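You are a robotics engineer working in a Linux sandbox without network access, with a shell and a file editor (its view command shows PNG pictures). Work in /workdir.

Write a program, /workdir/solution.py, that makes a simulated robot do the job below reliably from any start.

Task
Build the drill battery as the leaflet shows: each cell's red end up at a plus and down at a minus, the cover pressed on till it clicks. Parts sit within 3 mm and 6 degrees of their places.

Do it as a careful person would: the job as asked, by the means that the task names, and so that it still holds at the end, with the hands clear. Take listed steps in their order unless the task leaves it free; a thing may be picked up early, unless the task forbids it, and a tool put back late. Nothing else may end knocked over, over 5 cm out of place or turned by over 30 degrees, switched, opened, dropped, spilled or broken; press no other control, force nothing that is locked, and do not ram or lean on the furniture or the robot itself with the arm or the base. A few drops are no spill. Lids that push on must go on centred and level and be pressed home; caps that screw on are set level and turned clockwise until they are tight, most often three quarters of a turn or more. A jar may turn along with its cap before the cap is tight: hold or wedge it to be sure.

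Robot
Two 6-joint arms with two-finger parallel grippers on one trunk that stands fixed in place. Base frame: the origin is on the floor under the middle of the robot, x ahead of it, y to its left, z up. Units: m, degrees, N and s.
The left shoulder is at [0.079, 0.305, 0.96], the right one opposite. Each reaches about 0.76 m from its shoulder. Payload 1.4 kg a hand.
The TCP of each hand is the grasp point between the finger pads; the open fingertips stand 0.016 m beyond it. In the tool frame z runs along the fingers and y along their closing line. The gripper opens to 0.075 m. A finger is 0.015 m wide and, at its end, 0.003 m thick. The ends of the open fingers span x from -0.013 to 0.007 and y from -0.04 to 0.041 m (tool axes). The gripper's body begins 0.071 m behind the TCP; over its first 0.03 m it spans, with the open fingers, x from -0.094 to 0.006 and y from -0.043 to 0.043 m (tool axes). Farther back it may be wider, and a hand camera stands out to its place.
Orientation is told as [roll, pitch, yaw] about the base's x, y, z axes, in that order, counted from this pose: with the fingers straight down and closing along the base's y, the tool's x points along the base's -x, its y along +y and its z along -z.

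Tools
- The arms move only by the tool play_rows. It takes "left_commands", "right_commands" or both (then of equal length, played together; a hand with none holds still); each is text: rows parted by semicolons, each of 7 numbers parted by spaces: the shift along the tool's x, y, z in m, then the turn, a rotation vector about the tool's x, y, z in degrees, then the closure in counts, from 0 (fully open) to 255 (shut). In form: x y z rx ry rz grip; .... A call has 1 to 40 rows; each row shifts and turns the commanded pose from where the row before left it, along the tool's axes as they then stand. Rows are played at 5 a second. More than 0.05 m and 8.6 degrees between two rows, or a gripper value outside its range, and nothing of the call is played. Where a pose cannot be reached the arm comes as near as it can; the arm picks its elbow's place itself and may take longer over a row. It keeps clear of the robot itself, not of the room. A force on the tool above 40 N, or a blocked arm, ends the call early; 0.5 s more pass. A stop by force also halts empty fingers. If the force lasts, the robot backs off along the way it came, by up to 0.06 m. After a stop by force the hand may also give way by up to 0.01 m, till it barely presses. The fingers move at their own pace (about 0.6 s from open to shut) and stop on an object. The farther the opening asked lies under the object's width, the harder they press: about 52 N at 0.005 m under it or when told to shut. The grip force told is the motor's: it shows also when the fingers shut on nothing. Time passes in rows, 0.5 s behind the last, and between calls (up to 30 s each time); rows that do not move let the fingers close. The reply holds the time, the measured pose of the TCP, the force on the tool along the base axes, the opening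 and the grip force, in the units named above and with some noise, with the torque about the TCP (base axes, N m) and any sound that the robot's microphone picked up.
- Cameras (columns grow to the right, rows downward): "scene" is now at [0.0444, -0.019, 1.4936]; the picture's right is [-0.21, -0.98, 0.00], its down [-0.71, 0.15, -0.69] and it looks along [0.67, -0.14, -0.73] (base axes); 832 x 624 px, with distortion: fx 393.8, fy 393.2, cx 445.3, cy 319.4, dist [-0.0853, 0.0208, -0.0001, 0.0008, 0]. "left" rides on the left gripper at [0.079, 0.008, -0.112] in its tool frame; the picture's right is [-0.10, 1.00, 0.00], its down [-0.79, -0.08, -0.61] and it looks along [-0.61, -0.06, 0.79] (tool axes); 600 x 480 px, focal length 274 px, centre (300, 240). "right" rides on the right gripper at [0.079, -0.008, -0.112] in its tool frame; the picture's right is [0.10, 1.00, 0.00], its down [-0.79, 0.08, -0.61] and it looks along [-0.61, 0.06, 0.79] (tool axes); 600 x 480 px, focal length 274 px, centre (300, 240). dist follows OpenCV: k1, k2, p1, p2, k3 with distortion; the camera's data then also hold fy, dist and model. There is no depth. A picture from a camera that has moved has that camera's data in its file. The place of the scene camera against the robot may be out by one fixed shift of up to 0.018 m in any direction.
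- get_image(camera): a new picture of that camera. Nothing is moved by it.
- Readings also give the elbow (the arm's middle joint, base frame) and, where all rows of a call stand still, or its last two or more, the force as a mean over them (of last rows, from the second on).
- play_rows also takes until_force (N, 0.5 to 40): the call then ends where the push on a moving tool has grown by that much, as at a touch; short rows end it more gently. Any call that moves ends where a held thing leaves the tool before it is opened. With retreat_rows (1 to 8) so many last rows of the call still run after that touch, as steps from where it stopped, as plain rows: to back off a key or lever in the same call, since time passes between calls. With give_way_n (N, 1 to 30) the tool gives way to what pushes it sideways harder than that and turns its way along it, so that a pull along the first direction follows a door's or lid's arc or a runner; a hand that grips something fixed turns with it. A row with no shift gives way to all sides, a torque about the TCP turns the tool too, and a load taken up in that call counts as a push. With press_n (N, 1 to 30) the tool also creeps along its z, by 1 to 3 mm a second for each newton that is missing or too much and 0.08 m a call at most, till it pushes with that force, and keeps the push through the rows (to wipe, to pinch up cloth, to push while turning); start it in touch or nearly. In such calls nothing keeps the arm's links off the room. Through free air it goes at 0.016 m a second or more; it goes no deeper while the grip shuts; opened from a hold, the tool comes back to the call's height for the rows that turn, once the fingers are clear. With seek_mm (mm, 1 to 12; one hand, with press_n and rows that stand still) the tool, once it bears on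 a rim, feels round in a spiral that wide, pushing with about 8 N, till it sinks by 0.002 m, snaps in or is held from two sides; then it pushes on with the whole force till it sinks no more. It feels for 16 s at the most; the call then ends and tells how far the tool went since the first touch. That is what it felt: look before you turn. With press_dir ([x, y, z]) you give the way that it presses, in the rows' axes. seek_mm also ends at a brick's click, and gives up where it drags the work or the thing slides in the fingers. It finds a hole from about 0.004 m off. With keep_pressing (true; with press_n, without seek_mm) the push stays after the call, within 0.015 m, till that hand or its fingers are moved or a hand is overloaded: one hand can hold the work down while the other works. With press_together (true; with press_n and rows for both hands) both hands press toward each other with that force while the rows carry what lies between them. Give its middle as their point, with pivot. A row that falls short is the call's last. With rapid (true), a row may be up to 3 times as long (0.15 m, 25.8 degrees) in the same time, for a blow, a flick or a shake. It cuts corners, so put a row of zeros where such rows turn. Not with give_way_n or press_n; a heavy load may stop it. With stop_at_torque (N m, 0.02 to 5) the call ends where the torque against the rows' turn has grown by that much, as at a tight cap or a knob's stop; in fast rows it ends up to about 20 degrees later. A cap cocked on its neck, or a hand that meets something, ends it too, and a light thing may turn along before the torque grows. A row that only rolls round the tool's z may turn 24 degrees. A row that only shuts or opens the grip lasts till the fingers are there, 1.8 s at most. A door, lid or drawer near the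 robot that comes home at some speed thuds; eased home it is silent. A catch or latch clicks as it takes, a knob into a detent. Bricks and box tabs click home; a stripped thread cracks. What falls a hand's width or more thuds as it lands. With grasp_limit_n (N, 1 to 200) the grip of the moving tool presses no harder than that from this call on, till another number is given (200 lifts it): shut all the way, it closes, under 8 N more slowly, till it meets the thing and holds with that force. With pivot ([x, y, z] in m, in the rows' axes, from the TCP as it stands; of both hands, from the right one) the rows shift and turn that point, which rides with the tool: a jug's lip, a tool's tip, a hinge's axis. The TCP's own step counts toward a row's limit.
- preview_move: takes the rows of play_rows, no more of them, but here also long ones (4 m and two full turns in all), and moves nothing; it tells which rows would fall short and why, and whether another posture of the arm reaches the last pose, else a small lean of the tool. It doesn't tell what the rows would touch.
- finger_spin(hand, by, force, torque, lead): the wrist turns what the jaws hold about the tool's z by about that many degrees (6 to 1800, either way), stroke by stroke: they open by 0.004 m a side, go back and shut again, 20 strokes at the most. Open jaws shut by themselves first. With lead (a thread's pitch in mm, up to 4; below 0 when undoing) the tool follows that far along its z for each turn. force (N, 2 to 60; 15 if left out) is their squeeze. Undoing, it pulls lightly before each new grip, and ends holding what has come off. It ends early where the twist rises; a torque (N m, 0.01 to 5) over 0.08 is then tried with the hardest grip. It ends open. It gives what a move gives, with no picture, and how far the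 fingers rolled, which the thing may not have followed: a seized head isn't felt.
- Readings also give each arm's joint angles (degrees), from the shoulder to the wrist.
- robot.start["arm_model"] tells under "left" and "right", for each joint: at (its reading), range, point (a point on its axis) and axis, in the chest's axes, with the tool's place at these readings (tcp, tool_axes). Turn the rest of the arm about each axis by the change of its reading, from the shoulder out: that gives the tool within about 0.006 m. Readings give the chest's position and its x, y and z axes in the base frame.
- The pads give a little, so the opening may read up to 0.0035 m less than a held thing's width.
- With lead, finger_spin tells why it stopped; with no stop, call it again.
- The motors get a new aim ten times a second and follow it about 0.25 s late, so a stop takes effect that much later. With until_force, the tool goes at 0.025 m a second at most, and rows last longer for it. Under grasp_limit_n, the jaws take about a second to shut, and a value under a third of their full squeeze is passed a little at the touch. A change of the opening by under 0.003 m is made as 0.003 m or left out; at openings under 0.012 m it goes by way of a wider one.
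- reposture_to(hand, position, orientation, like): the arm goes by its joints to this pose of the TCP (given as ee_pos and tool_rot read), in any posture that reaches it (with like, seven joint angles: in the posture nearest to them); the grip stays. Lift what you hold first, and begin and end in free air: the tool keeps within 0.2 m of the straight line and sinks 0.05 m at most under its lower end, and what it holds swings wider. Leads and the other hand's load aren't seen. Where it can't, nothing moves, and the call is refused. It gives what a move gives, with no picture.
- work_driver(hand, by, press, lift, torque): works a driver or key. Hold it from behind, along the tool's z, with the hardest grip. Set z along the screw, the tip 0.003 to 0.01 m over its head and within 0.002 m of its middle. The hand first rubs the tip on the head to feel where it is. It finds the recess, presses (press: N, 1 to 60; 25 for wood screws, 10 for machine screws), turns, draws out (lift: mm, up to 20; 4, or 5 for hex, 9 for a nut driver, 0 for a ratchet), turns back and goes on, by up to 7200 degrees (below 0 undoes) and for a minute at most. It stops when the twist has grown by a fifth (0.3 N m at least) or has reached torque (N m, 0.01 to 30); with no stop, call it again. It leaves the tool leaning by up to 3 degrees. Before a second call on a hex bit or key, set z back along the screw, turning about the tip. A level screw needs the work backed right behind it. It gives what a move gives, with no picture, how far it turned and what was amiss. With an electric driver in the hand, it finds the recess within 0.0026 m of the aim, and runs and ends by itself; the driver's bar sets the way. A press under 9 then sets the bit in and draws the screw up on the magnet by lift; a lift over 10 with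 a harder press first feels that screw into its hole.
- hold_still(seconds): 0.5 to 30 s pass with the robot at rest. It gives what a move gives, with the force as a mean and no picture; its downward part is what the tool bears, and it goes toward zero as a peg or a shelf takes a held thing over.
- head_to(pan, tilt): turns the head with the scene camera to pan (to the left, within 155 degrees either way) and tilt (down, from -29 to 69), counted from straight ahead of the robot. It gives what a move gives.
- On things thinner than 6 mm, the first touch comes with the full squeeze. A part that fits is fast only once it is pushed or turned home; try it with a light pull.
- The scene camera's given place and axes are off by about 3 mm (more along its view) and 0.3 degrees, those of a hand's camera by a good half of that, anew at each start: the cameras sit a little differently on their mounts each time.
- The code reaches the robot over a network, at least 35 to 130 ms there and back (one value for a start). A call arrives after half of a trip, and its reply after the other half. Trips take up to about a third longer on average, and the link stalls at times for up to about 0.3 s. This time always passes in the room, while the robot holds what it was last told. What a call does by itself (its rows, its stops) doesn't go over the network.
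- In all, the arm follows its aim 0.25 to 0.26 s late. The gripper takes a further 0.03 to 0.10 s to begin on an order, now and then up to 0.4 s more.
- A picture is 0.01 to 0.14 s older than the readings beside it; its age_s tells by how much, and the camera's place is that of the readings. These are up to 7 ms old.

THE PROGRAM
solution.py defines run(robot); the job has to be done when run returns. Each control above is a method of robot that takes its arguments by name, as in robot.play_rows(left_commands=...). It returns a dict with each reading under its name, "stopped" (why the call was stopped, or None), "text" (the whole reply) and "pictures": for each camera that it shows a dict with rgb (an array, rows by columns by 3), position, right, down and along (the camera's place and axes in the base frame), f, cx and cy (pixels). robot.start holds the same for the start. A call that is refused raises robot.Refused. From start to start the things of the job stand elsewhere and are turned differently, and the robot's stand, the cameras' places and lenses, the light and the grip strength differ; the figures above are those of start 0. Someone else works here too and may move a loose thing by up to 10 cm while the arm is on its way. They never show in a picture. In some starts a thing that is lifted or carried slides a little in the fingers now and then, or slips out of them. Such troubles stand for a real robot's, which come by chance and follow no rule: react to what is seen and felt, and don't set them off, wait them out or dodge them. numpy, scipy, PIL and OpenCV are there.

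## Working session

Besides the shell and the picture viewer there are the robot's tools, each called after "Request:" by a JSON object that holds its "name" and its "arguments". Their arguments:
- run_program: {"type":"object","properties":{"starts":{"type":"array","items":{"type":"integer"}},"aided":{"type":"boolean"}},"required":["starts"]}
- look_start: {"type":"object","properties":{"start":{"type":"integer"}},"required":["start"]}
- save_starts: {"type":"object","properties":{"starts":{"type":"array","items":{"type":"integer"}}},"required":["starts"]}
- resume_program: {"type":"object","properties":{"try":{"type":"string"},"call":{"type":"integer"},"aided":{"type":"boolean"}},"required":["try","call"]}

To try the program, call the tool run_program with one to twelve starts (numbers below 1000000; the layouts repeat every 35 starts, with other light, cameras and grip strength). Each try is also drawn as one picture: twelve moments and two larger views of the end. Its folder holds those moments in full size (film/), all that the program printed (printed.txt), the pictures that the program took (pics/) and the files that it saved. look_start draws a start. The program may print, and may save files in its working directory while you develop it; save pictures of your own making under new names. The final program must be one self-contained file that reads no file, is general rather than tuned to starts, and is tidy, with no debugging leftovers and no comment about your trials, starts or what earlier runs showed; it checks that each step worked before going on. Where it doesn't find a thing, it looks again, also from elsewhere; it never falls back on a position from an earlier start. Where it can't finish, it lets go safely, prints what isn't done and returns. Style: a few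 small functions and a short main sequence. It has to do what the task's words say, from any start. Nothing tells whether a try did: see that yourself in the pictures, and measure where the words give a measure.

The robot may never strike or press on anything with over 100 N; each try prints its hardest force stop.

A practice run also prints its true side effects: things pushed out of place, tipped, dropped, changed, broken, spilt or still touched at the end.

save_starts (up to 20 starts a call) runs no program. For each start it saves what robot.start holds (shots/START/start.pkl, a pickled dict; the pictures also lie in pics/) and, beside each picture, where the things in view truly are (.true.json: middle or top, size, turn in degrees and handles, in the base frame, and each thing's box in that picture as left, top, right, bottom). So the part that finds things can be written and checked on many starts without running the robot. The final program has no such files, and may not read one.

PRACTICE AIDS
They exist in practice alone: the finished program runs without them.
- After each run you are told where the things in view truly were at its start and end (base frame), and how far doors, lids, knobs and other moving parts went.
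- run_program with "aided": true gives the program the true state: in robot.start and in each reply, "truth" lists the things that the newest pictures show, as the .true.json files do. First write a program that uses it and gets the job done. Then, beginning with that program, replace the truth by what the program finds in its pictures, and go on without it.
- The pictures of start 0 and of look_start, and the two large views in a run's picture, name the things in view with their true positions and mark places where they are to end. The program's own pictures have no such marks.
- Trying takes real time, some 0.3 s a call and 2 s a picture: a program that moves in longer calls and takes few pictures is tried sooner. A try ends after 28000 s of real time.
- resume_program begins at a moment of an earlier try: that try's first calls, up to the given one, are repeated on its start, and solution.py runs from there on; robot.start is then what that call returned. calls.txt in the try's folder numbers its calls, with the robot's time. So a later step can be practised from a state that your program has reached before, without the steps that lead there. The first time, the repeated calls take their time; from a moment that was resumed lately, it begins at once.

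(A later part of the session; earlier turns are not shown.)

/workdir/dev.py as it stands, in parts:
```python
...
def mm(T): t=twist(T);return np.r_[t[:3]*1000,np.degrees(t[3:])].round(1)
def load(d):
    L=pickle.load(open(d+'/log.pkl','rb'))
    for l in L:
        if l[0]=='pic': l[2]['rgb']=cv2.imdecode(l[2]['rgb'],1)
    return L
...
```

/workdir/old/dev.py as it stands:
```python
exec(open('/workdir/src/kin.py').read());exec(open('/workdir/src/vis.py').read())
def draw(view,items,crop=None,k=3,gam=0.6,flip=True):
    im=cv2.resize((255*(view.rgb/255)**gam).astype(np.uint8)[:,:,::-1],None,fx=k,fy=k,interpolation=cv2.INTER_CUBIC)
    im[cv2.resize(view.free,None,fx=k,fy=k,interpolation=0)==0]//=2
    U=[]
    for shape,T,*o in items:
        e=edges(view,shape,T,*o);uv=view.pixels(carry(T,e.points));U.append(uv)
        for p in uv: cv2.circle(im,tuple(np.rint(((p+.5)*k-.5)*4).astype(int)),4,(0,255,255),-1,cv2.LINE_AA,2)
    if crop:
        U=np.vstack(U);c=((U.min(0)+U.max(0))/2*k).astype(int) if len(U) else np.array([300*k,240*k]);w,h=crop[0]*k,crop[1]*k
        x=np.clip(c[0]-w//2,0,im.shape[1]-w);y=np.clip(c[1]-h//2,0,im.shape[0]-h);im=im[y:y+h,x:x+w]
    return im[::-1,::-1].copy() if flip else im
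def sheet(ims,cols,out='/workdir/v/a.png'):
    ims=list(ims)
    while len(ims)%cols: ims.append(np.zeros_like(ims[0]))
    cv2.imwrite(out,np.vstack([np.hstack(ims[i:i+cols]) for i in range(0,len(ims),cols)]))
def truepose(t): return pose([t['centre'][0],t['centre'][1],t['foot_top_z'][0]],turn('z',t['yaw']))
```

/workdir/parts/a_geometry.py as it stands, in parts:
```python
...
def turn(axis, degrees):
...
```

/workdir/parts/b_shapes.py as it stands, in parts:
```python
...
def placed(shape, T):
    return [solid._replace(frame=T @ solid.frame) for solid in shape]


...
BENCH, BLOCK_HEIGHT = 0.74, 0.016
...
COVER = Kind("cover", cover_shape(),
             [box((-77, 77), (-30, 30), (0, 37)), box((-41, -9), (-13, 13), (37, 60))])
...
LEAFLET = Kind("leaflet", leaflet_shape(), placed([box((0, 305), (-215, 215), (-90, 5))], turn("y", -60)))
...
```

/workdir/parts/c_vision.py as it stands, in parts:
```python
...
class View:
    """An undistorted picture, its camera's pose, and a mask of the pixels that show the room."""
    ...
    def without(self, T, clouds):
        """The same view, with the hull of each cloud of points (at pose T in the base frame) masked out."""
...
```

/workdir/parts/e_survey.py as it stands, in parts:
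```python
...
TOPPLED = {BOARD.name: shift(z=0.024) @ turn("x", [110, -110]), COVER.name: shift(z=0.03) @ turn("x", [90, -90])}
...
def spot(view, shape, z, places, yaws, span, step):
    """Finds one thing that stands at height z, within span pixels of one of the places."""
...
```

```bash
cd /workdir && cat parts/g_job.py
```

```text
# ---------------------------------------------------------------- the job

# How a part goes in: from where the case is looked at (away from the camera, above the seat), the edges to be passed
# (height above the seat, play), how much each of the six ways to miss counts, and how much nearer than it is it seems.
Fitting = namedtuple("Fitting", "lookouts edges weights nearer")
CELL_FITTING = Fitting([(0, 0.07)], [(0.043, 2.0), (0.0258, 0.8)], (1000, 1000, 250, 25, 25, 2), 0.0016)
FITTINGS = {
    BOARD.name: Fitting([(0.02, 0.05)], [(0.009, 0.8)], (1000, 1000, 250, 20, 40, 68), 0),
    COVER.name: Fitting([(0.035, 0.095), (0, 0.085)], [(0.0394, 0.9), (0.0264, 1.5), (0.008, 0.8)],
                        (800, 800, 250, 30, 40, 55), 0),
}
HOVER, PASSED, SINK = 0.005, 0.004, 0.01
GRASP_WEIGHTS = np.diag([500, 700, 500, 25, 25, 25])
HEAD_POSES = [(0, 56), (-15, 52), (15, 52), (0, 64)]
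OVER_CASE = box((-85, 85), (-38, 38), (0, 100))

BOARD_SEAT, COVER_SEAT = shift(z=FLOOR + CELL_LENGTH), shift(z=LEDGE)
STEPS = [(PLUS_CELL if plus else MINUS_CELL, shift(x / 1000, y / 1000, FLOOR)) for x, y, plus in ROWS[0] + ROWS[1]]
STEPS += [(BOARD, BOARD_SEAT), (COVER, COVER_SEAT)]


def way_in(kind, seat):
    """The lowest pose to which the hand takes a part, and the lookout from which it comes down to it."""
    ((away, above), *_), edges, *_ = FITTINGS.get(kind.name, CELL_FITTING)
    lowest = edges[-1][0] - SINK
    return seat @ shift(z=lowest), (away, above - lowest)


class Job:
    def __init__(self, robot):
        self.robot = robot
        self.arms = [Arm(robot, side) for side in ("left", "right")]
        self.case, self.board, self.cover = Thing(CASE), Thing(BOARD), Thing(COVER)
        self.things, self.head_poses = [], cycle(HEAD_POSES)

    def solids(self, *left_out):
        return [PLATFORM] + [solid for thing in self.things if thing not in left_out for solid in thing.hull(thing.pose)]

    def loose(self, *kinds):
        return [thing for thing in self.things if thing.kind in kinds]

    def busy(self):
        return [arm for arm in self.arms if arm.load]

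    def missing(self, things):
        """The kinds of the parts that are neither among the things, nor in a hand, nor fitted."""
        kinds = [thing.kind for thing in things + [arm.load for arm in self.busy()]]
        kinds += [kind for kind, _ in self.case.parts]
        cells = list(CELLS) * (10 - sum(kind in CELLS for kind in kinds))
        return cells + [kind for kind in (CASE, BOARD, COVER) if kind not in kinds]

    # ------------------------------------------------------------ moving

    def route(self, arm, goal):
        """A swing to joint angles that arches as high as it takes to clear everything, and the least gap on it."""
        count = int(np.abs((goal - arm.q) * [1.5, 1.5, 1.5, 1, 1, 1]).max() / 5) + 3
        share, routes = (1 - np.cos(np.linspace(0, np.pi, count + 1)[1:, None])) / 2, []
        for arch in (0, 3, 6, 10, 15, 22, 30):
            path = arm.q + share * (goal - arm.q) - arch * np.sin(np.pi * share) ** 0.6 * [0, 1, 0, -0.7, 0, 0]
            path = path.clip(LOWEST - 2, HIGHEST + 2)
            gaps = clearance(arm.tool(np.vstack([arm.q, path])), arm.width, self.solids(), arm.cargo())
            routes.append((path, gaps[1:].min()))
            if gaps.min() > min(0.02, gaps[0] - 0.002, gaps[-1] - 0.002):
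                break
        note("travel", arm.side, "arch", arch, "gap %.3f" % max(r[1] for r in routes), goal.round())  #DBG
        return max(routes, key=lambda route: route[1])

    def park(self, arms):
        for arm in arms:
            if not arm.parked():
                arm.follow(self.route(arm, PARKED)[0])

    def go(self, arm, goal):
        """Swings an arm to a pose, with the other one out of its way."""
        self.park([other for other in self.arms if other is not arm])
        if arm.parked():
            arm.anchor()
        path, gap = self.route(arm, arm.joints(goal))
        if gap < -0.002 or norm((arm.tool(path[-1]) - goal)[:3, 3]) > 0.02:
            raise Setback("the %s arm has no clear way" % arm.side)
        arm.follow(path)

    # ------------------------------------------------------------ looking

    def survey(self):
        """Charts the bench with the head, from one side after another till no part is missing."""
        self.park(self.arms)
        taken = [kind for kind, _ in self.case.parts] + [arm.load.kind for arm in self.busy()]
        parts, charts = [part for part in (self.case, self.board, self.cover) if part.kind not in taken], []
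        for pan, tilt in islice(self.head_poses, len(HEAD_POSES)):
            self.robot.head_to(pan=pan, tilt=tilt)
            view = View(self.robot.get_image(camera="scene")["pictures"]["scene"])
            for arm in self.arms:
                view = view.without(arm.tool(), arm.cargo())
            charts.append(chart(view, parts))
            note("survey", len(self.missing(charts[-1])), [(t.kind.name[-6:], (t.pose[:2, 3] * 1000).round().tolist()) for t in charts[-1]])  #DBG
            if not self.missing(charts[-1]):
                break
        self.things = min(charts, key=lambda things: len(self.missing(things)))
        if self.case.pose is None:
            raise Setback("the case is not found")
        if self.case in parts and self.case not in self.things:
            self.things.append(self.case)

    def sight(self, arm, view, thing, span=24):
        """Finds a thing that is not held in the hand's picture, renews its pose, and learns from it.

        It is looked for within span pixels; with no span, a larger part is taken to be where it just was.
        """
        round_, prior = thing.kind in CELLS, inv(view.pose) @ thing.pose
        clear = view.without(arm.tool(), fingers(arm.width) + [PALM] + arm.cargo())
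        if round_:
            fit = find_cell(clear, thing, span, placed(self.case.shape(), inv(view.pose) @ self.case.pose))
        else:
            fit = find_part(clear, thing, span) if span else track_part(clear, thing)
        keep("sight", thing, arm, np.packbits(clear.free), fit, fit, prior)  #DBG
        note("sight", thing.kind.name[-6:], "%.2f" % fit.score, mm(inv(prior) @ fit.pose))  #DBG
        if fit.score < (0.3 if span else 0.2):
            raise Setback("the %s is not where it was" % thing.kind.name)
        if apart(view.pose @ fit.pose, thing.pose) > 0.035:
            thing.charted = None
        elif upright(thing.pose) and thing.pose[2, 3] < BENCH + 0.015 and (upright(inv(prior) @ fit.pose) or not round_):
            known, across = (thing.pose, 1) if thing.charted is None else (thing.charted, 0.005)
            spread = [across, across] + ([0.004, 0.05, 0.05, 9] if round_ else [0.001, 0.015, 0.015, 8 * across])
            height = BENCH + (0.003 if thing is self.case else 0.002 * round_)
            arm.sightings.append((arm.q, fit.pose, level(known, height), spread))
            arm.calibrate()
            view.pose = arm.tool() @ arm.eye()
        thing.pose = plumbed(view.pose @ fit.pose) if round_ else view.pose @ fit.pose

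    def in_hand(self, arm, view, give=0.0004):
        """Finds the held thing in the hand's picture; returns its pose in the camera's frame."""
        thing, prior = arm.load, inv(arm.eye()) @ arm.held
        others = [] if thing is self.case else placed(self.case.shape(), inv(view.pose) @ self.case.pose)
        if thing.kind in CELLS:
            fit = find_held_cell(view, thing, prior, give, others)
        else:
            view = view.without(arm.tool(), fingers(arm.width) + [PALM])
            rough = match(view, thing.shape(), [prior], 20, 3)[0]
            fit = refine(view, thing.shape(), rough.pose, prior, (0.02, 0.02, 0.02, 0.1, 0.1, 0.1), others)
        keep("held", thing, arm, np.packbits(view.free), fit, fit, prior)  #DBG
        note("held", thing.kind.name[-6:], "%.2f" % fit.score, mm(inv(prior) @ fit.pose))  #DBG
        if fit.score < 0.15:
            raise Setback("the %s is not seen in the hand" % thing.kind.name)
        arm.held = arm.eye() @ fit.pose
        return fit.pose

    def take_aim(self, arm, span=0):
        """Finds the held part and the case in one picture."""
        view = arm.look()
        found = self.in_hand(arm, view)
        if arm.load.kind in CELLS:
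            arm.centrings.append(found @ [0, 0, 0.038, 1])
        self.sight(arm, view, self.case, span)
        arm.held = arm.eye() @ found

    def look_over(self, thing, arms):
        """Takes a picture of a thing from above, with the arm that gets there best; returns both, if there is one."""
        attitudes = turn("z", SPINS)[:, None] @ turn("y", -TILTS) @ DOWN
        tools = shift(*thing.pose[:2, 3], BENCH + 0.03) @ attitudes @ shift(z=-0.105)
        cost = np.array([stance_cost(arm, tools, (0, 0.02), WIDEST, self.solids()) + (TILTS / 35) ** 2 for arm in arms])
        if not np.isfinite(cost).any():
            return []
        n, spin, tilt = np.unravel_index(cost.argmin(), cost.shape)
        arms[n].set_opening(arms[n].width if arms[n].load else WIDEST)
        self.go(arms[n], tools[spin, tilt])
        return [(arms[n], arms[n].look())]

    def get_bearings(self):
        """Looks at the case and at one more part with each hand, to learn how far the arms' readings are off."""
        for arm in self.arms:
            parts = sorted(self.loose(BOARD, COVER), key=lambda part: apart(part.pose, arm.tool(PARKED)))
            for thing in parts[:1] + [self.case]:
                for _, view in self.look_over(thing, [arm]):
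                    self.sight(arm, view, thing, span=60)
            note("errors", arm.side, arm.errors * np.repeat([1, 1000], 6))  #DBG

    def inspect(self, arm, view, kind, seat):
        """Enters a part as fitted if the picture shows it in its seat, rather than absent, too high or upside down."""
        before = self.case.shape()
        self.case.parts.append((kind, seat))
        with suppress(Setback):
            self.sight(arm, view, self.case, 18)
        clear, case = view.without(arm.tool(), fingers(arm.width) + [PALM]), inv(view.pose) @ self.case.pose
        points = carry(seat, corners([rod(0, 0, (30, 43), 22)] if kind in CELLS else kind.hull))
        shapes = [before + placed(kind.shape, seat @ T) for T in (shift(), shift(z=0.012), FLIP)] + [before]
        scores = [likeness(clear, shape, case, points) for shape in shapes]
        note("inspect", kind.name[-6:], np.round(scores, 2))  #DBG
        if np.argmax(scores):
            self.case.parts.pop()
        return not np.argmax(scores)

    def admit(self, arm, view, guess):
        """Enters a guessed thing as loose, if the picture shows it and it is not yet known."""
        with suppress(Setback):
            self.sight(arm, view, guess, span=30)
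            known = [thing.pose for thing in self.loose(*CELLS)] + [self.case.pose @ T for _, T in self.case.parts]
            gaps = [norm((T @ CENTRE)[:3, 3] - guess.middle()) for T in known]
            note("admit", guess.kind.name, mm(guess.pose), min(gaps, default=1))  #DBG
            if guess.kind in self.missing(self.things) and min(gaps, default=1) > 0.018:
                self.things.append(guess)

    def search(self, kind, seat):
        """Looks with a hand for a part that the head has missed: at its seat, and on and round the larger parts."""
        for part in [self.case] + self.loose(COVER, BOARD) * (kind in CELLS):
            if self.busy() or kind not in self.missing(self.things):
                return
            for arm, view in self.look_over(part, self.arms):
                with suppress(Setback):
                    self.sight(arm, view, part, span=40)
                if part is self.case and kind is not COVER and self.inspect(arm, view, kind, seat):
                    return
                if kind not in CELLS:
                    guess = self.board if kind is BOARD else self.cover
                    guess.pose = self.case.pose @ seat
                    return self.admit(arm, view, guess)
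                bare = view.without(self.case.pose, [carry(T, corners(PLUS_CELL.hull)) for _, T in self.case.parts])
                for uv in green_blots(bare, 60):
                    guess = Thing(kind, shift(*view.on_level(uv, BENCH + 0.04)) @ inv(CENTRE))
                    if apart(guess.pose, part.pose) < 0.14:
                        self.admit(arm, view, guess)

    # ------------------------------------------------------------ handling

    def approach(self, thing, plan):
        """Brings the open hand down towards a thing, looking twice; tells whether it lies as the plan assumed."""
        arm = plan.arm
        note("== take", thing.kind.name, arm.side, "cost %.1f" % plan.cost, plan.grip.width, "tilt %.0f" % (180 - lean_of(plan.grasp)), mm(plan.start), mm(plan.goal))  #DBG
        if thing.kind in CELLS:
            thing.pose = plan.start
        arm.set_opening(plan.grip.opening)
        self.go(arm, shift(z=LIFT) @ thing.pose @ plan.grasp)
        self.sight(arm, arm.look(), thing, span=40)
        if lean_of(inv(plan.start) @ thing.pose) < 12:
            arm.glide(shift(z=0.028) @ thing.pose @ plan.grasp)
            with suppress(Setback):
                self.sight(arm, arm.look(), thing)
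        return lean_of(inv(plan.start) @ thing.pose) < 12

    def take(self, thing, plan):
        """Grips a thing that the hand has approached, and lifts it."""
        arm, goal = plan.arm, thing.pose @ plan.grasp
        arm.glide(goal, 0.008)
        note("reach", mm(inv(goal) @ arm.tool()))  #DBG
        short = (arm.tool() - goal)[2, 3]
        if short > 0.009:
            raise Setback("the fingers do not get down to the %s" % thing.kind.name)
        if short < 0.005:
            arm.settle(goal, np.eye(4), GRASP_WEIGHTS, 1.5)
        held = inv(arm.tool()) @ thing.pose
        note("grasp", mm(inv(plan.grasp) @ inv(held)))  #DBG
        arm.grip(0)
        note("width", arm.width)  #DBG
        thing.charted = None
        if abs(arm.width - plan.grip.width) > 0.004:
            arm.grip(plan.grip.opening)
            raise Setback("the fingers missed the %s" % thing.kind.name)
        arm.load, arm.held = thing, held
        self.things.remove(thing)
        arm.rise(LIFT)
        self.in_hand(arm, arm.look(), give=0.01)

    def best_goal(self, arm, goals, lookout):
        """The goal, however a cell is spun, that the arm reaches best with its load; or None."""
        goals = spun(arm.load.kind, goals)
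        cost = stance_cost(arm, goals @ inv(arm.held), lookout, arm.width + 0.01, self.solids(), slack=2)
        return goals[cost.argmin()] if np.isfinite(cost).any() else None

    def release(self, arm):
        arm.load.pose, arm.load = arm.tool() @ arm.held, None
        arm.grip(arm.width + 0.011)
        arm.rise(0.04)

    def set_down(self, arm, goal):
        self.go(arm, shift(z=LIFT) @ goal @ inv(arm.held))
        self.in_hand(arm, arm.look())
        arm.glide(shift(z=0.012) @ goal @ inv(arm.held))
        arm.settle(shift(z=0.012) @ goal, arm.held, 0.7 * GRASP_WEIGHTS, 1.5)
        arm.glide(shift(z=-0.007) @ goal @ inv(arm.held), 0.004, free=False)
        note("set down", mm(inv(goal) @ arm.tool() @ arm.held))  #DBG
        self.things.append(arm.load)
        self.release(arm)

    def line_up(self, arm, crossing, weights, play):
        """Brings the held part to where a dip will carry it through the crossing, a pose in the case's frame."""
        arc, up = arm.arc()[0], np.eye(6)[2]
        hover = crossing @ untwist(HOVER * arc)
        weights = np.diag(weights) @ (np.eye(6) - np.outer(arc - up, up))
        if abs((self.case.pose @ hover - arm.tool() @ arm.held)[2, 3]) > 0.004:
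            arm.glide(self.case.pose @ hover @ inv(arm.held), 0.008, free=False)
        for look in range(3):
            self.take_aim(arm)
            note("aim", mm(inv(self.case.pose @ hover) @ arm.tool() @ arm.held))  #DBG
            if not arm.settle(self.case.pose @ hover, arm.held, weights, play * (1 + 0.3 * look)):
                break
        if norm(weights @ twist(inv(self.case.pose @ hover) @ arm.tool() @ arm.held)) > play + 2.5:
            raise Setback("the %s cannot be lined up" % arm.load.kind.name)

    def lower(self, arm, seat):
        """Lowers the held part past one edge after another; where it catches, feels for the way in."""
        def place(away, above):
            return seat @ backed(inv(arm.held), away, above) @ arm.held

        def over(edge):
            return (inv(self.case.pose @ seat) @ arm.tool() @ arm.held)[2, 3] - edge

        lookouts, edges, weights, nearer = FITTINGS.get(arm.load.kind.name, CELL_FITTING)
        for lookout, span in zip(lookouts, (24, 0)):
            self.go(arm, self.case.pose @ place(*lookout) @ inv(arm.held))
            self.take_aim(arm, span)
        for edge, play in edges:
            if over(edge) > -PASSED:
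                self.line_up(arm, place(-nearer, edge), weights, play)
                keep("hover", edge, arm, seat, self.case.pose, -nearer, 0)  #DBG
                arm.dip(over(edge) + 0.002)
                arm.rise(-SINK - over(edge), 0.004)
                note("edge", edge, "OK" if over(edge) < -PASSED else "BLOCKED", mm(inv(self.case.pose @ seat) @ arm.tool() @ arm.held), arm.reply[arm.side + "_contact_force"])  #DBG
            if over(edge) > -PASSED and not (arm.feel() and over(edge) < -PASSED):
                note("felt STUCK", mm(inv(self.case.pose @ seat) @ arm.tool() @ arm.held))  #DBG
                raise Setback("the %s does not go in" % arm.load.kind.name)

    def press_home(self, arm):
        """Bears down on the middle of the held cover, harder each time, till it clicks."""
        for force in (16, 24, 31, 36):
            with suppress(Setback):
                arm.push(carry(arm.held, [(0, 0, 0.02)])[0], force)
            note("push", force, mm(inv(self.case.pose @ COVER_SEAT) @ arm.tool() @ arm.held), arm.reply[arm.side + "_contact_force"], arm.reply[arm.side + "_wrist_torque"])  #DBG
            if "snap" in arm.heard or "click" in arm.heard:
                return
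        raise Setback("the cover does not click")

    def stands(self, thing):
        """Poses in which a part would stand firmly and clear of the others: on the mat, a long one also before it."""
        mat, solids = self.loose(MAT)[0].pose, self.solids(thing)
        if thing.kind in CELLS:
            spots, room = mat @ poses_at(np.arange(-2, 3) * 0.028, np.arange(-4, 5) * 0.027, [0]), 0.024
        elif thing is self.case:
            spots, room = mat @ poses_at((-0.04, -0.018, 0.005), np.arange(-2, 3) * 0.03, SPINS), 0.003
            spots = spots[self.on_mat(spots)]
        else:
            spots, room = mat @ poses_at((-0.13, -0.08, 0), np.arange(-3, 4) * 0.06, SPINS[::2]), 0.015
        points = carry(spots, lattice(thing.kind.hull[0]))
        return spots[np.min([distance(points, solid) for solid in solids], (0, 2)) > room] @ shift(z=0.003)

    def on_mat(self, poses):
        feet = carry(inv(self.loose(MAT)[0].pose) @ poses, list(product((-0.055, 0.055), (-0.015, 0.015), [0])))
        return (np.abs(feet[..., :2]) < (0.075, 0.13)).all((-1, -2))

    def put_aside(self, arm):
        """Stands a held part where the arm gets to best, or else puts it where it was taken from."""
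        goal = self.best_goal(arm, self.stands(arm.load), ABOVE)
        self.set_down(arm, arm.load.pose if goal is None else goal)

    def choose(self, kind, goal, lookout):
        """The part to fetch next, and the first leg of its way.

        A cell that has fallen on the case comes first, then one that stands the right way up, then one that lies.
        """
        def rank(thing):
            outside = distance(carry(inv(self.case.pose), [thing.middle()])[0], OVER_CASE) > 0
            return outside, round(lean_of(thing.pose) / 90)

        def cost(thing):
            return plan_transfers(self.arms, kind, thing.pose, [goal], lookout, self.solids(thing))[0].cost

        for cell in self.loose(*CELLS) * (kind in CELLS):
            cell.turn_to(kind)
            cell.pose = shift(z=max(0, BENCH + 0.011 - cell.middle()[2])) @ cell.pose
        if not self.loose(kind):
            raise Setback("no %s is found" % kind.name)
        first = min(map(rank, self.loose(kind)))
        thing = min([thing for thing in self.loose(kind) if rank(thing) == first], key=cost)
        return thing, plan_relay(self.arms, thing, goal, lookout, self.stands(thing), self.solids(thing))

    def fetch(self, kind, seat):
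        """Picks up a part of the kind in a grip that takes it to the seat, by way of the mat if need be."""
        for _ in range(8):
            goal, lookout = way_in(kind, self.case.pose @ seat)
            thing, plan = self.choose(kind, goal, lookout)
            if not plan.arm:
                for arm, view in self.look_over(thing, self.arms):
                    self.sight(arm, view, thing, span=60)
            elif self.approach(thing, plan):
                self.take(thing, plan)
                if norm((plan.goal - goal)[:3, 3]) < 0.001:
                    return plan.arm
                self.set_down(plan.arm, plan.goal)
        raise Setback("the %s cannot be fetched" % kind.name)

    # ------------------------------------------------------------ the steps

    def place_case(self):
        """Stands the case on the mat where the hands can best fit all the parts."""
        case = self.case
        for arm in self.busy():
            self.put_aside(arm)
        spots = np.vstack([[case.pose], self.stands(case)])
        moves = plan_transfers(self.arms, CASE, case.pose, spots, ABOVE, self.solids(case))
        cost = np.r_[1.5 * (not self.on_mat(case.pose)), 1 + 0.5 * costs(moves[1:])]
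        for part in self.loose(BOARD, COVER):
            goals, lookout = way_in(part.kind, spots @ (BOARD_SEAT if part is self.board else COVER_SEAT))
            solids = self.solids(part, case, *self.loose(*CELLS))
            straight = costs(plan_transfers(self.arms, part.kind, part.pose, goals, lookout, solids))
            relayed = 2.5 + 1.5 * seating_costs(self.arms, part.kind, goals, lookout, solids)
            cost += np.minimum(straight, relayed).clip(0, 20)
        places, index = np.unique(spots[:, :3, 3] + [0, 0, 0.02], axis=0, return_inverse=True)
        for cell in self.loose(*CELLS):
            plans = plan_transfers(self.arms, cell.kind, cell.pose, shift(*places.T), ABOVE, [])
            cost += 0.3 * costs(plans).clip(0, 5)[index.ravel()]
        if cost.argmin():
            plan = moves[cost.argmin()]
            if not self.approach(case, plan):
                raise Setback("the case does not stand level")
            self.take(case, plan)
            self.set_down(plan.arm, plan.goal)
            self.survey()

    def fit(self, step):
        """Fetches the part for one of the steps and seats it in the case."""
        kind, seat = STEPS[step]
        self.search(kind, seat)
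        if len(self.case.parts) > step:
            return
        arm = self.busy()[0] if self.busy() else self.fetch(kind, seat)
        goal = self.best_goal(arm, *way_in(kind, self.case.pose @ seat))
        if goal is None:
            raise Setback("the %s cannot be brought to its place in this grip" % kind.name)
        seat = seat @ turn("z", yaw_of(inv(self.case.pose @ seat) @ goal))
        arm.heard, self.case.charted = "", None
        self.lower(arm, seat)
        if kind is COVER:
            self.press_home(arm)
        self.release(arm)
        if not self.inspect(arm, arm.look(), kind, seat):
            raise Setback("the %s does not sit in its place" % kind.name)

    def recover(self, regrip):
        """Backs the hands off and charts the bench anew; with regrip, also puts down what they hold."""
        for arm in self.arms:
            if arm.load and arm.width < 0.002:
                arm.load.pose, arm.load = arm.tool() @ arm.held, None
            if not arm.parked():
                arm.shunned.append(arm.q)
                with suppress(self.robot.Refused):
                    arm.anchor()
                arm.rise(max(0, BENCH + 0.13 - arm.tool()[2, 3]))
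        self.survey()
        for arm in self.busy() * regrip:
            self.put_aside(arm)

    def attempt(self, step, *arguments):
        """Carries out a step, and after a setback recovers and tries it again."""
        for count in range(10):
            try:
                if count:
                    self.recover(regrip=count % 2 == 0)
                return step(*arguments)
            except (Setback, self.robot.Refused) as setback:
                note("SETBACK", setback)  #DBG
                trouble = setback
        raise Setback(trouble)

    def give_up(self, trouble):
        """Puts down what the hands hold, takes them away and tells what is left to do."""
        with suppress(Setback, self.robot.Refused):
            self.recover(regrip=True)
            self.park(self.arms)
        left = Counter(kind.name for kind, _ in STEPS[len(self.case.parts):])
        print("Stopped because %s. Still to be fitted: %s." % (trouble, dict(left) or "nothing"))


def run(robot):
    job = Job(robot)
    try:
        job.attempt(job.survey)
        job.attempt(job.get_bearings)
        job.attempt(job.place_case)
        for step in range(len(STEPS)):
            job.attempt(job.fit, step)
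        job.attempt(job.park, job.arms)
    except Setback as trouble:
        job.give_up(trouble)
```

```bash
cd /workdir && ls runs | tail -20; d=$(ls -d runs/023_*1 | grep 'start1$'); echo $d; awk -F'[][ ]' '$2>=485 && $2<=530' $d/notes.txt | cut -c1-220; cat t9.py; cat t26.py
```

```text
017_start17
017_start18
017_start3
018_start17
018_start3
019_start3
020_start10
020_start11
020_start17
020_start18
020_start3
020_start9
021_start3
022_start11
023_start1
023_start11
023_start13
023_start18
023_start19
023_start6
runs/023_start1
[486 1107] rough 0.65
[486 1107] sight cover 0.82 [-0.   0.8 -0.2 -0.   0.1 -0.1]
[487 1109] reach [ 0.7 -0.9  0.6  0.1  0.2 -0.1]
[487 1109] grasp [ 0.7 -0.9  0.6  0.1  0.2 -0.1]
[488 1110] width 0.0312
[490 1112] held cover 0.71 [-0.8  1.1 -0.6  0.4  0.1 -0.1]
[490 1112] travel right arch 0 gap 0.020 [ 34.  42.  59.  59. 108.  49.]
[492 1118] held cover 0.71 [ 0. -0. -0.  0. -0. -0.]
[492 1118] rough 0.81
[492 1118] sight case 0.63 [-2.  -0.3 -0.8 -0.2 -0.   0.2]
[492 1118] travel right arch 0 gap 0.011 [ 38.  36.  72.  53. 109.  52.]
[494 1123] DROP cover 2 2 7 [472.1  -3.7 849.7   0.2  -0.1  74. ] 0.0
[494 1123] SETBACK the right arm dropped it
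[496 1124] travel right arch 0 gap 0.051 [-50.  -5. 103.  72.  90.   0.]
[499 1132] chart case 0.8 0 [462.   -2.6 740.    0.    0.   73.5]
[499 1132] chart cover 0.48 0 [621.9 -62.  740.    0.    0.   84.3]
[499 1132] chart cover 0.49 90 [614.1 -77.9 740.    0.    0.   87.6]
[499 1132] chart cover 0.56 90 [360.5  81.7 740.   -0.   -0.  -93.6]
[499 1132] survey 0 [('case', [462.0, -3.0]), ('cover', [360.0, 82.0]), ('eaflet', [622.0, -45.0]), ('mat', [503.0, -62.0]), (' block', [514.0, -353.0]), (' block', [504.0, 188.0])]
[500 1148] travel left arch 0 gap 0.058 [ 39.  27.  95.  52.  85. -35.]
[502 1154] wide 0.4186893431262297 0.42658557370909733 [-16.9   3.3  -0.7   0.3   0.6  -6.6]
[502 1154] rough 0.42
[502 1154] sight cover 0.00 [-0.4  7.4  2.3  0.3 -1.   0.6]
[502 1154] SETBACK the cover is not where it was
[504 1157] travel left arch 0 gap 0.060 [-50.  -5. 103.  72.  90.   0.]
[507 1165] chart case 0.81 0 [464.   -2.4 740.    0.    0.   73.4]
[507 1165] chart cover 0.49 0 [665.5 -15.4 740.    0.    0.   -1.6]
[507 1165] chart cover 0.59 90 [362.1 128.6 740.    0.    0.   88.5]
[507 1165] chart cover 0.58 90 [360.4  76.2 740.   -0.   -0.  -93.1]
[507 1165] survey 0 [('case', [464.0, -2.0]), ('cover', [362.0, 129.0]), ('eaflet', [625.0, -42.0]), ('mat', [505.0, -60.0]), (' block', [516.0, -353.0]), (' block', [505.0, 186.0])]
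[508 1178] travel left arch 0 gap 0.059 [ 24.  22. 102.  54.  88.  70.]
[510 1184] wide 0.4497808620474095 0.3688749848163316 [-10.   31.6   1.1  -0.2  -1.5   7.3]
[510 1184] rough 0.45
[510 1184] sight cover 0.00 [-1.4 -0.5  0.1  0.  -0.   0.1]
[510 1184] SETBACK the cover is not where it was
[512 1187] travel left arch 0 gap 0.060 [-50.  -5. 103.  72.  90.   0.]
[515 1194] chart case 0.81 0 [463.3  -2.4 740.    0.    0.   73.3]
[515 1194] chart cover 0.47 0 [621.5 -59.7 740.    0.    0.  -87.2]
[515 1194] chart cover 0.6 90 [362.1 130.4 740.    0.    0.   87.1]
[515 1194] chart cover 0.58 90 [358.1 144.3 740.    0.    0.  -80.5]
[515 1194] survey 0 [('case', [463.0, -2.0]), ('cover', [362.0, 130.0]), ('eaflet', [624.0, -41.0]), ('mat', [504.0, -60.0]), (' block', [516.0, -352.0]), (' block', [504.0, 188.0])]
[516 1207] travel left arch 0 gap 0.059 [28. 28. 93. 57. 88. 15.]
[518 1213] wide 0.47228940582014006 0.4697194025922516 [23.1  0.4 -0.3  0.2 -1.2  1.9]
[518 1213] rough 0.47
[518 1213] sight cover 0.17 [41.6 -9.2  3.6  2.3  3.   3.6]
[518 1213] SETBACK the cover is not where it was
[520 1216] travel left arch 0 gap 0.060 [-50.  -5. 103.  72.  90.   0.]
[523 1223] chart case 0.81 0 [465.5  -2.7 740.    0.    0.   73.4]
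[523 1223] chart cover 0.48 0 [623.4 -57.2 740.    0.    0.  -87.2]
[523 1223] chart cover 0.59 90 [362.5 132.1 740.    0.    0.   87. ]
[523 1223] chart cover 0.57 90 [358.  142.3 740.    0.    0.  -80.6]
[523 1223] survey 0 [('case', [465.0, -3.0]), ('cover', [363.0, 132.0]), ('eaflet', [627.0, -43.0]), ('mat', [507.0, -60.0]), (' block', [516.0, -353.0]), (' block', [506.0, 187.0])]
[524 1238] travel left arch 0 gap 0.059 [ 37.  20. 105.  53.  88. -82.]
[526 1246] wide 0.367805595863294 0.34983828187371774 [-74.5  30.7   3.5   0.2   1.4  -0.6]
[526 1246] rough 0.37
[526 1246] sight cover 0.00 [-22.5  14.8 -26.6   1.8   4.2  -2.8]
[526 1246] SETBACK the cover is not where it was
[528 1249] travel left arch 0 gap 0.060 [-50.  -5. 103.  72.  90.   0.]
from dev import *
# t9.py RUN:call ... ; draws logged fits
ims=[];Ls={}
for a in sys.argv[1:]:
    if a.startswith('runs'): r=a;Ls.setdefault(r,fits(load(r)));continue
    c=int(a);G=[f for f in Ls[r] if f['call']==c];v=view_of(G[0])
    items=[(thing_of(f).shape(),f['fit'].pose) for f in G]
    ims.append(label(draw(v,items[:1] if os.environ.get('ONE') else items,(210,200) if os.environ.get('ONE') else (320,240),3 if os.environ.get('ONE') else 2),c))
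sheet(ims,2)
import pickle,sys
L=pickle.load(open(sys.argv[1]+'/log.pkl','rb'));a,b=map(int,sys.argv[2:4]);names=sys.argv[4].split(',')
prev={}
for l in L:
    if l[0]=='pic' and a<=l[-1]<=b and l[3]:
        s=[(t['name'][-5:],[round(1000*x) for x in t['centre']],t['yaw'],t['tilt']) for t in l[3] if any(n in t['name'] for n in names) and not(t['name'].endswith('cell') and t['tilt'] in(0,180) and t['centre'][2]<0.7685 and 'all' not in names)]
        print(l[-1],l[1],s)
```

```bash
cd /workdir && cat t42.py; cat dev.py; python t42.py runs/023_start1 499 507 515 523
```

```text
from dev import *
ims=[]
for a in sys.argv[1:]:
    if a.startswith('runs'): L=load(a);continue
    l=[l for l in L if l[0]=='pic' and l[-1]==int(a)][0];v=View(l[2])
    im=(255*(v.rgb/255)**0.6).astype(np.uint8)[:,:,::-1]
    ims.append(label(im[60:460].copy(),a))
    print(a,[(t['name'][-6:],[round(1000*x) for x in t['centre']],t['yaw'],t['size']) for t in l[3] or [] if t['name'] in('cell block','battery cover','leaflet')])
sheet(ims,2)
import pickle,sys,glob,os,json,time
for _f in sorted(glob.glob('/workdir/parts/[a-y]_*.py')): exec(compile(open(_f).read(),_f,'exec'))
np.set_printoptions(precision=4,suppress=True,linewidth=170)
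def draw(view,items,crop=None,k=3,gam=0.6,flip=True,gap=0.002):
    im=cv2.resize((255*(view.rgb/255)**gam).astype(np.uint8)[:,:,::-1],None,fx=k,fy=k,interpolation=cv2.INTER_CUBIC)
    m=cv2.resize(view.free,None,fx=k,fy=k,interpolation=0)==0
    im[m]=im[m]*[1,.7,.7]
    U=[]
    for shape,T,*o in items:
        e=visible_edges(view,shape,T,o[0] if o else (),gap);uv=view.pixels(carry(T,e.points));U.append(uv)
        for p in uv: cv2.circle(im,tuple(np.rint(((p+.5)*k-.5)*4).astype(int)),3 if k>1 else 1,(0,255,255),-1,cv2.LINE_AA,2)
    if crop:
        U=np.vstack(U) if U else [];c=((U.min(0)+U.max(0))/2*k).astype(int) if len(U) else np.array([300*k,240*k],int);w,h=int(crop[0]*k),int(crop[1]*k)
        x=np.clip(c[0]-w//2,0,im.shape[1]-w);y=np.clip(c[1]-h//2,0,im.shape[0]-h);im=im[y:y+h,x:x+w]
    return im[::-1,::-1].copy() if flip else im
def label(im,t): cv2.putText(im,str(t),(4,16),0,0.5,(0,255,255),1,cv2.LINE_AA);return im
def sheet(ims,cols,out='/workdir/v/a.png'):
    ims=list(ims)
    while len(ims)%cols: ims.append(np.zeros_like(ims[0]))
    cv2.imwrite(out,np.vstack([np.hstack(ims[i:i+cols]) for i in range(0,len(ims),cols)]))
def truepose(t): return shift(t['centre'][0],t['centre'][1],t['foot_top_z'][0])@turn('z',t['yaw'] if t['name']!='battery cell' else 0)
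def readpose(r,side): return pose(r[side+'_ee_pos'],Rotation.from_euler('xyz',r[side+'_tool_rot'],degrees=True))@DOWN
def mm(T): t=twist(T);return np.r_[t[:3]*1000,np.degrees(t[3:])].round(1)
def load(d):
    L=pickle.load(open(d+'/log.pkl','rb'))
    for l in L:
        if l[0]=='pic': l[2]['rgb']=cv2.imdecode(l[2]['rgb'],1)
    return L
def surveys(): return sorted(glob.glob('/workdir/runs/008_*')+glob.glob('/workdir/runs/009_*'),key=lambda d:int(d.split('start')[1]))
class FakeRobot:
    def __init__(s,k=0): s.start=pickle.load(open(f'/workdir/shots/{k}/start.pkl','rb'))
KINDS={k.name:k for k in (BLOCK,CASE,BOARD,COVER,MAT,LEAFLET,PLUS_CELL,MINUS_CELL)}
def tilt_of(p): return round(float(np.degrees(np.arccos(-p.grasp[2,2]))*np.sign(-p.grasp[2,0] or 1)*-1))
def note(*a): pass
def keep(*a): pass
def trace(*a): pass
def fits(L,tags=('sight','held')):
    out=[];pic=None
    for l in L:
        if l[0]=='pic': pic=l
        if l[0] in tags:
            out.append(dict(tag=l[0],thing=l[1],arm=l[2],free=l[3],fit=Fit(*l[4]),rough=Fit(*l[5]),prior=l[6],call=l[-1],pic=pic[2],truth=pic[3]))
    return out
def view_of(f):
    v=View(f['pic']);v.free=np.unpackbits(f['free']).reshape(v.free.shape);return v
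def thing_of(f):
    t=Thing(KINDS[f['thing']['kind']],f['thing']['pose']);t.parts=[(KINDS[k],s) for k,s in f['thing']['parts']];return t
499 [(' cover', [585, -67, 771], 88.0, [0.154, 0.06, 0.06]), (' block', [517, -356, 748], -94.0, [0.16, 0.11, 0.016])]
507 [(' cover', [585, -67, 771], 88.0, [0.154, 0.06, 0.06]), (' block', [517, -356, 748], -94.0, [0.16, 0.11, 0.016])]
515 [(' cover', [585, -67, 771], 88.0, [0.154, 0.06, 0.06]), (' block', [517, -356, 748], -94.0, [0.16, 0.11, 0.016])]
523 [(' cover', [585, -67, 771], 88.0, [0.154, 0.06, 0.06]), (' block', [517, -356, 748], -94.0, [0.16, 0.11, 0.016])]
```

View /workdir/v/a.png

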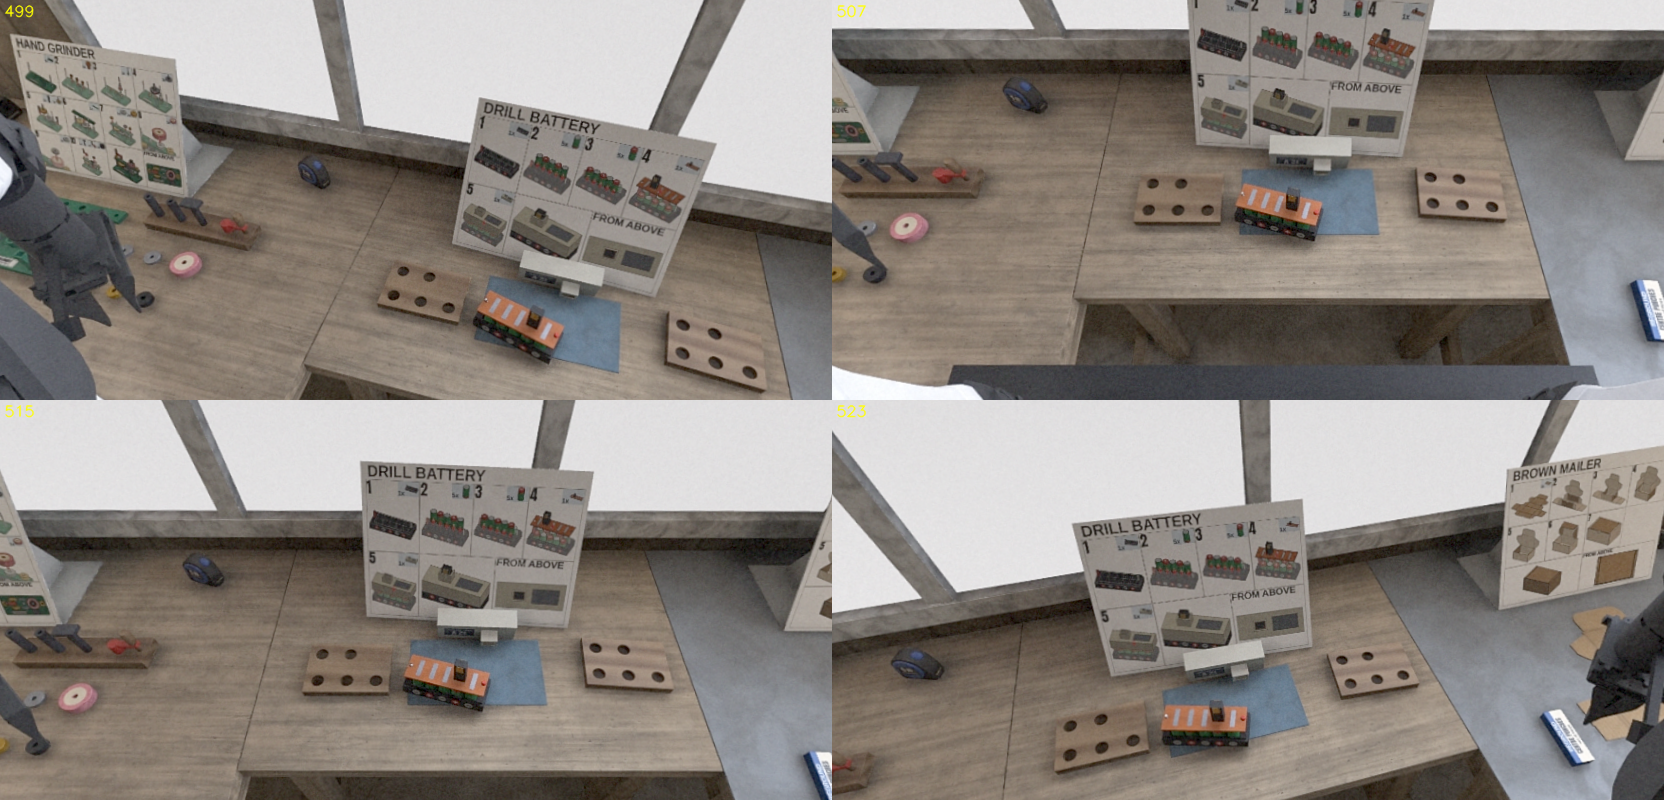

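```bash
cd /workdir && cat > t53.py <<'E'
from dev import *
L=load('runs/023_start1')
for l in L:
    if l[0]=='pic' and l[1]=='scene' and l[-1]>=499 and l[-1]<530:
        view=View(l[2])
        places = product(np.arange(0.45, 0.8, 0.06), (-0.14, 0, 0.14))
        lf=spot(view, LEAFLET.shape, BENCH, places, [0], 60, 4).pose
        v2 = view.without(lf @ turn("y", -60), [list(product((0.025, 0.31), (-0.2, 0.2), [0]))])
        x,y,_=lf[:3,3]
        places=[(x - 0.17, y + side) for side in (-0.3, 0, 0.3)]
        for v in (view,v2):
          for rest in TOPPLED[COVER.name]:
            f=spot(v, placed(COVER.shape, rest), BENCH, [(0.58,-0.06)], range(0, 360, 15), 30, 2)
            print(l[-1],v is v2,round(f.score,2),mm(f.pose))
E
python t53.py; cat runs/02[03]_*/notes.txt | grep inspect | awk '{print $4,$5,$6,$7}' | sed 's/\[//' | sort | awk '{k=$1" "; v=$2; if($1=="end"||$1=="d"){k=$1$2;v=$3}; print k,v}' | sed 's/\[//' | sort -k1,1 -k2,2n | awk '{a[$1]=a[$1]" "$2} END{for(k in a) print k,a[k]}' | cut -c1-400
```

```text
499 False 0.77 [614.5 -74.5 740.    0.    0.   86.6]
499 False 0.77 [614.5 -74.5 740.   -0.   -0.  -93.4]
499 True 0.49 [614.5 -74.5 740.    0.    0.   86.6]
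499 True 0.5 [614.5 -74.5 740.   -0.   -0.  -93.4]
507 False 0.78 [617.4 -73.3 740.    0.    0.   86.6]
507 False 0.78 [617.4 -75.4 740.   -0.   -0.  -93.5]
507 True 0.48 [617.4 -73.3 740.    0.    0.   86.6]
507 True 0.48 [617.4 -73.3 740.   -0.   -0.  -93.4]
515 False 0.77 [616.5 -73.9 740.    0.    0.   86.6]
515 False 0.78 [616.5 -73.9 740.   -0.   -0.  -93.4]
515 True 0.49 [616.5 -59.2 740.    0.    0.   87.2]
515 True 0.49 [616.5 -59.2 740.   -0.   -0.  -92.8]
523 False 0.76 [616.8 -73.6 740.    0.    0.   86.6]
523 False 0.77 [616.8 -73.6 740.   -0.   -0.  -93.4]
523 True 0.51 [618.  -58.8 740.    0.    0.   87.1]
523 True 0.51 [618.  -58.8 740.   -0.   -0.  -92.9]
board  0.37 0.79 0.82 0.83 0.83 0.84 0.84 0.85 0.86 0.87 0.89
ddown  -0.02 0.14 0.31 0.32 0.33 0.36 0.41 0.7 0.73 0.74 0.75 0.75 0.76 0.76 0.78 0.79 0.8 0.8 0.81 0.81 0.82 0.82 0.82 0.83 0.83 0.83 0.83 0.83 0.84 0.84 0.84 0.84 0.84 0.84 0.85 0.85 0.85 0.85 0.86 0.86 0.86 0.86 0.86 0.86 0.87 0.87 0.87 0.87 0.87 0.87 0.87 0.87 0.88 0.88 0.88 0.88 0.88 0.88 0.89 0.89 0.91 0.91 0.91 0.91 0.92
endup  -0.03 0.08 0.18 0.19 0.21 0.22 0.57 0.62 0.65 0.65 0.66 0.68 0.69 0.71 0.71 0.71 0.71 0.72 0.72 0.72 0.73 0.74 0.74 0.75 0.75 0.75 0.76 0.77 0.77 0.77 0.77 0.77 0.77 0.78 0.78 0.78 0.78 0.78 0.79 0.79 0.79 0.79 0.8 0.8 0.81 0.81 0.82 0.82 0.82 0.82 0.82 0.82 0.82 0.83 0.83 0.84 0.84 0.84 0.85 0.85 0.85 0.87 0.88 0.89
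cover  0.8 0.8 0.81 0.81 0.81 0.83 0.83 0.84
```

```bash
cd /workdir && d=runs/023_start18; grep -nE "DROP|SETBACK|admit|BLOCKED|inspect" $d/notes.txt | cut -c1-150 | head -90
```

```text
51:[42 113] SETBACK the left arm stopped in row 8 (left hand): the held thing left the tool; the commanded pose is now the measured one
81:[68 164] inspect d down [0.88 0.47 0.49 0.13]
107:[93 203] inspect end up [0.79 0.33 0.55 0.22]
116:[101 218] DROP cell with its red end down 0 4 6 [ 417.  -255.2  805.7   -0.1    0.3   -0.3] 0.0
117:[101 218] SETBACK the right arm dropped it
136:[119 257] DROP cell with its red end down 2 2 4 [361.5  36.1 796.3  -1.5  -1.1 105.1] 0.0
137:[119 257] SETBACK the right arm dropped it
160:[133 309] inspect d down [0.14 0.09 0.01 0.1 ]
170:[142 331] SETBACK the fingers missed the cell with its red end up
194:[156 384] inspect end up [0.08 0.06 0.1  0.54]
197:[156 384] admit cell with its red end up [ 388.2   33.4  798.7   65.3 -103.7  -35. ] 0.021681263035302007
225:[172 472] SETBACK the cell with its red end up cannot be fetched
249:[186 530] inspect end up [-0.03 -0.13 -0.15  0.55]
254:[186 530] admit cell with its red end up [ 368.1  113.4  801.1 -119.4   98.7   19.7] 0.022570193059056692
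256:[186 530] admit cell with its red end up [366.6  11.2 746.6   0.    0.    0. ] 0.0002800156254413251
303:[229 618] inspect end up [ 0.77  0.29  0.56 -0.21]
332:[253 652] inspect d down [0.91 0.43 0.41 0.14]
340:[261 665] DROP cell with its red end up 0 3 6 [493.6 168.4 800.8  -0.2  -0.5  -0.3] 0.0
341:[261 665] SETBACK the left arm dropped it
357:[276 698] SETBACK the left arm stopped in row 9 (left hand): the held thing left the tool; the commanded pose is now the measured one
388:[305 751] inspect end up [0.77 0.37 0.54 0.44]
414:[328 787] inspect d down [0.75 0.46 0.3  0.31]
461:[387 912] edge 0.043 BLOCKED [ 4.9 12.  42.3  2.3 -1.1  5. ] [0.1, -0.3, 5.8]
464:[388 931] SETBACK the cell with its red end up does not go in
488:[426 1003] SETBACK the cell with its red end up cannot be lined up
513:[455 1076] edge 0.043 BLOCKED [-0.2 13.5 43.2  3.2 -0.  -0.1] [-0.1, 0.8, 8.1]
516:[456 1093] SETBACK the cell with its red end up does not go in
529:[468 1130] edge 0.043 BLOCKED [13.7 -4.1 42.8 -0.8 -3.1  0.3] [-0.5, 0.5, 7.4]
532:[469 1147] SETBACK the cell with its red end up does not go in
558:[498 1220] edge 0.043 BLOCKED [12.6 -2.8 42.5 -0.8 -3.1  0.2] [0.9, 1.1, 5.0]
561:[499 1239] SETBACK the cell with its red end up does not go in
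575:[511 1278] edge 0.043 BLOCKED [12.3 -2.  42.5 -1.  -3.1  0. ] [1.7, 2.1, 5.5]
578:[512 1297] SETBACK the cell with its red end up does not go in
607:[544 1371] edge 0.043 BLOCKED [12.3 -2.9 43.5 -0.9 -2.4 -3.4] [0.3, 0.4, 8.3]
610:[545 1388] SETBACK the cell with its red end up does not go in
623:[557 1426] edge 0.043 BLOCKED [ 4.7 13.4 43.2  3.2 -0.6 -0.1] [1.1, -0.3, 7.8]
626:[558 1442] SETBACK the cell with its red end up does not go in
651:[587 1515] edge 0.043 BLOCKED [13.7 -4.  41.1 -0.7 -3.3  0. ] [-0.1, 0.3, 4.5]
654:[588 1534] SETBACK the cell with its red end up does not go in
671:[604 1577] edge 0.043 BLOCKED [-0.1 15.3 39.1  2.  -0.5  3.9] [0.3, 1.3, 4.1]
674:[605 1596] SETBACK the cell with its red end up does not go in
```

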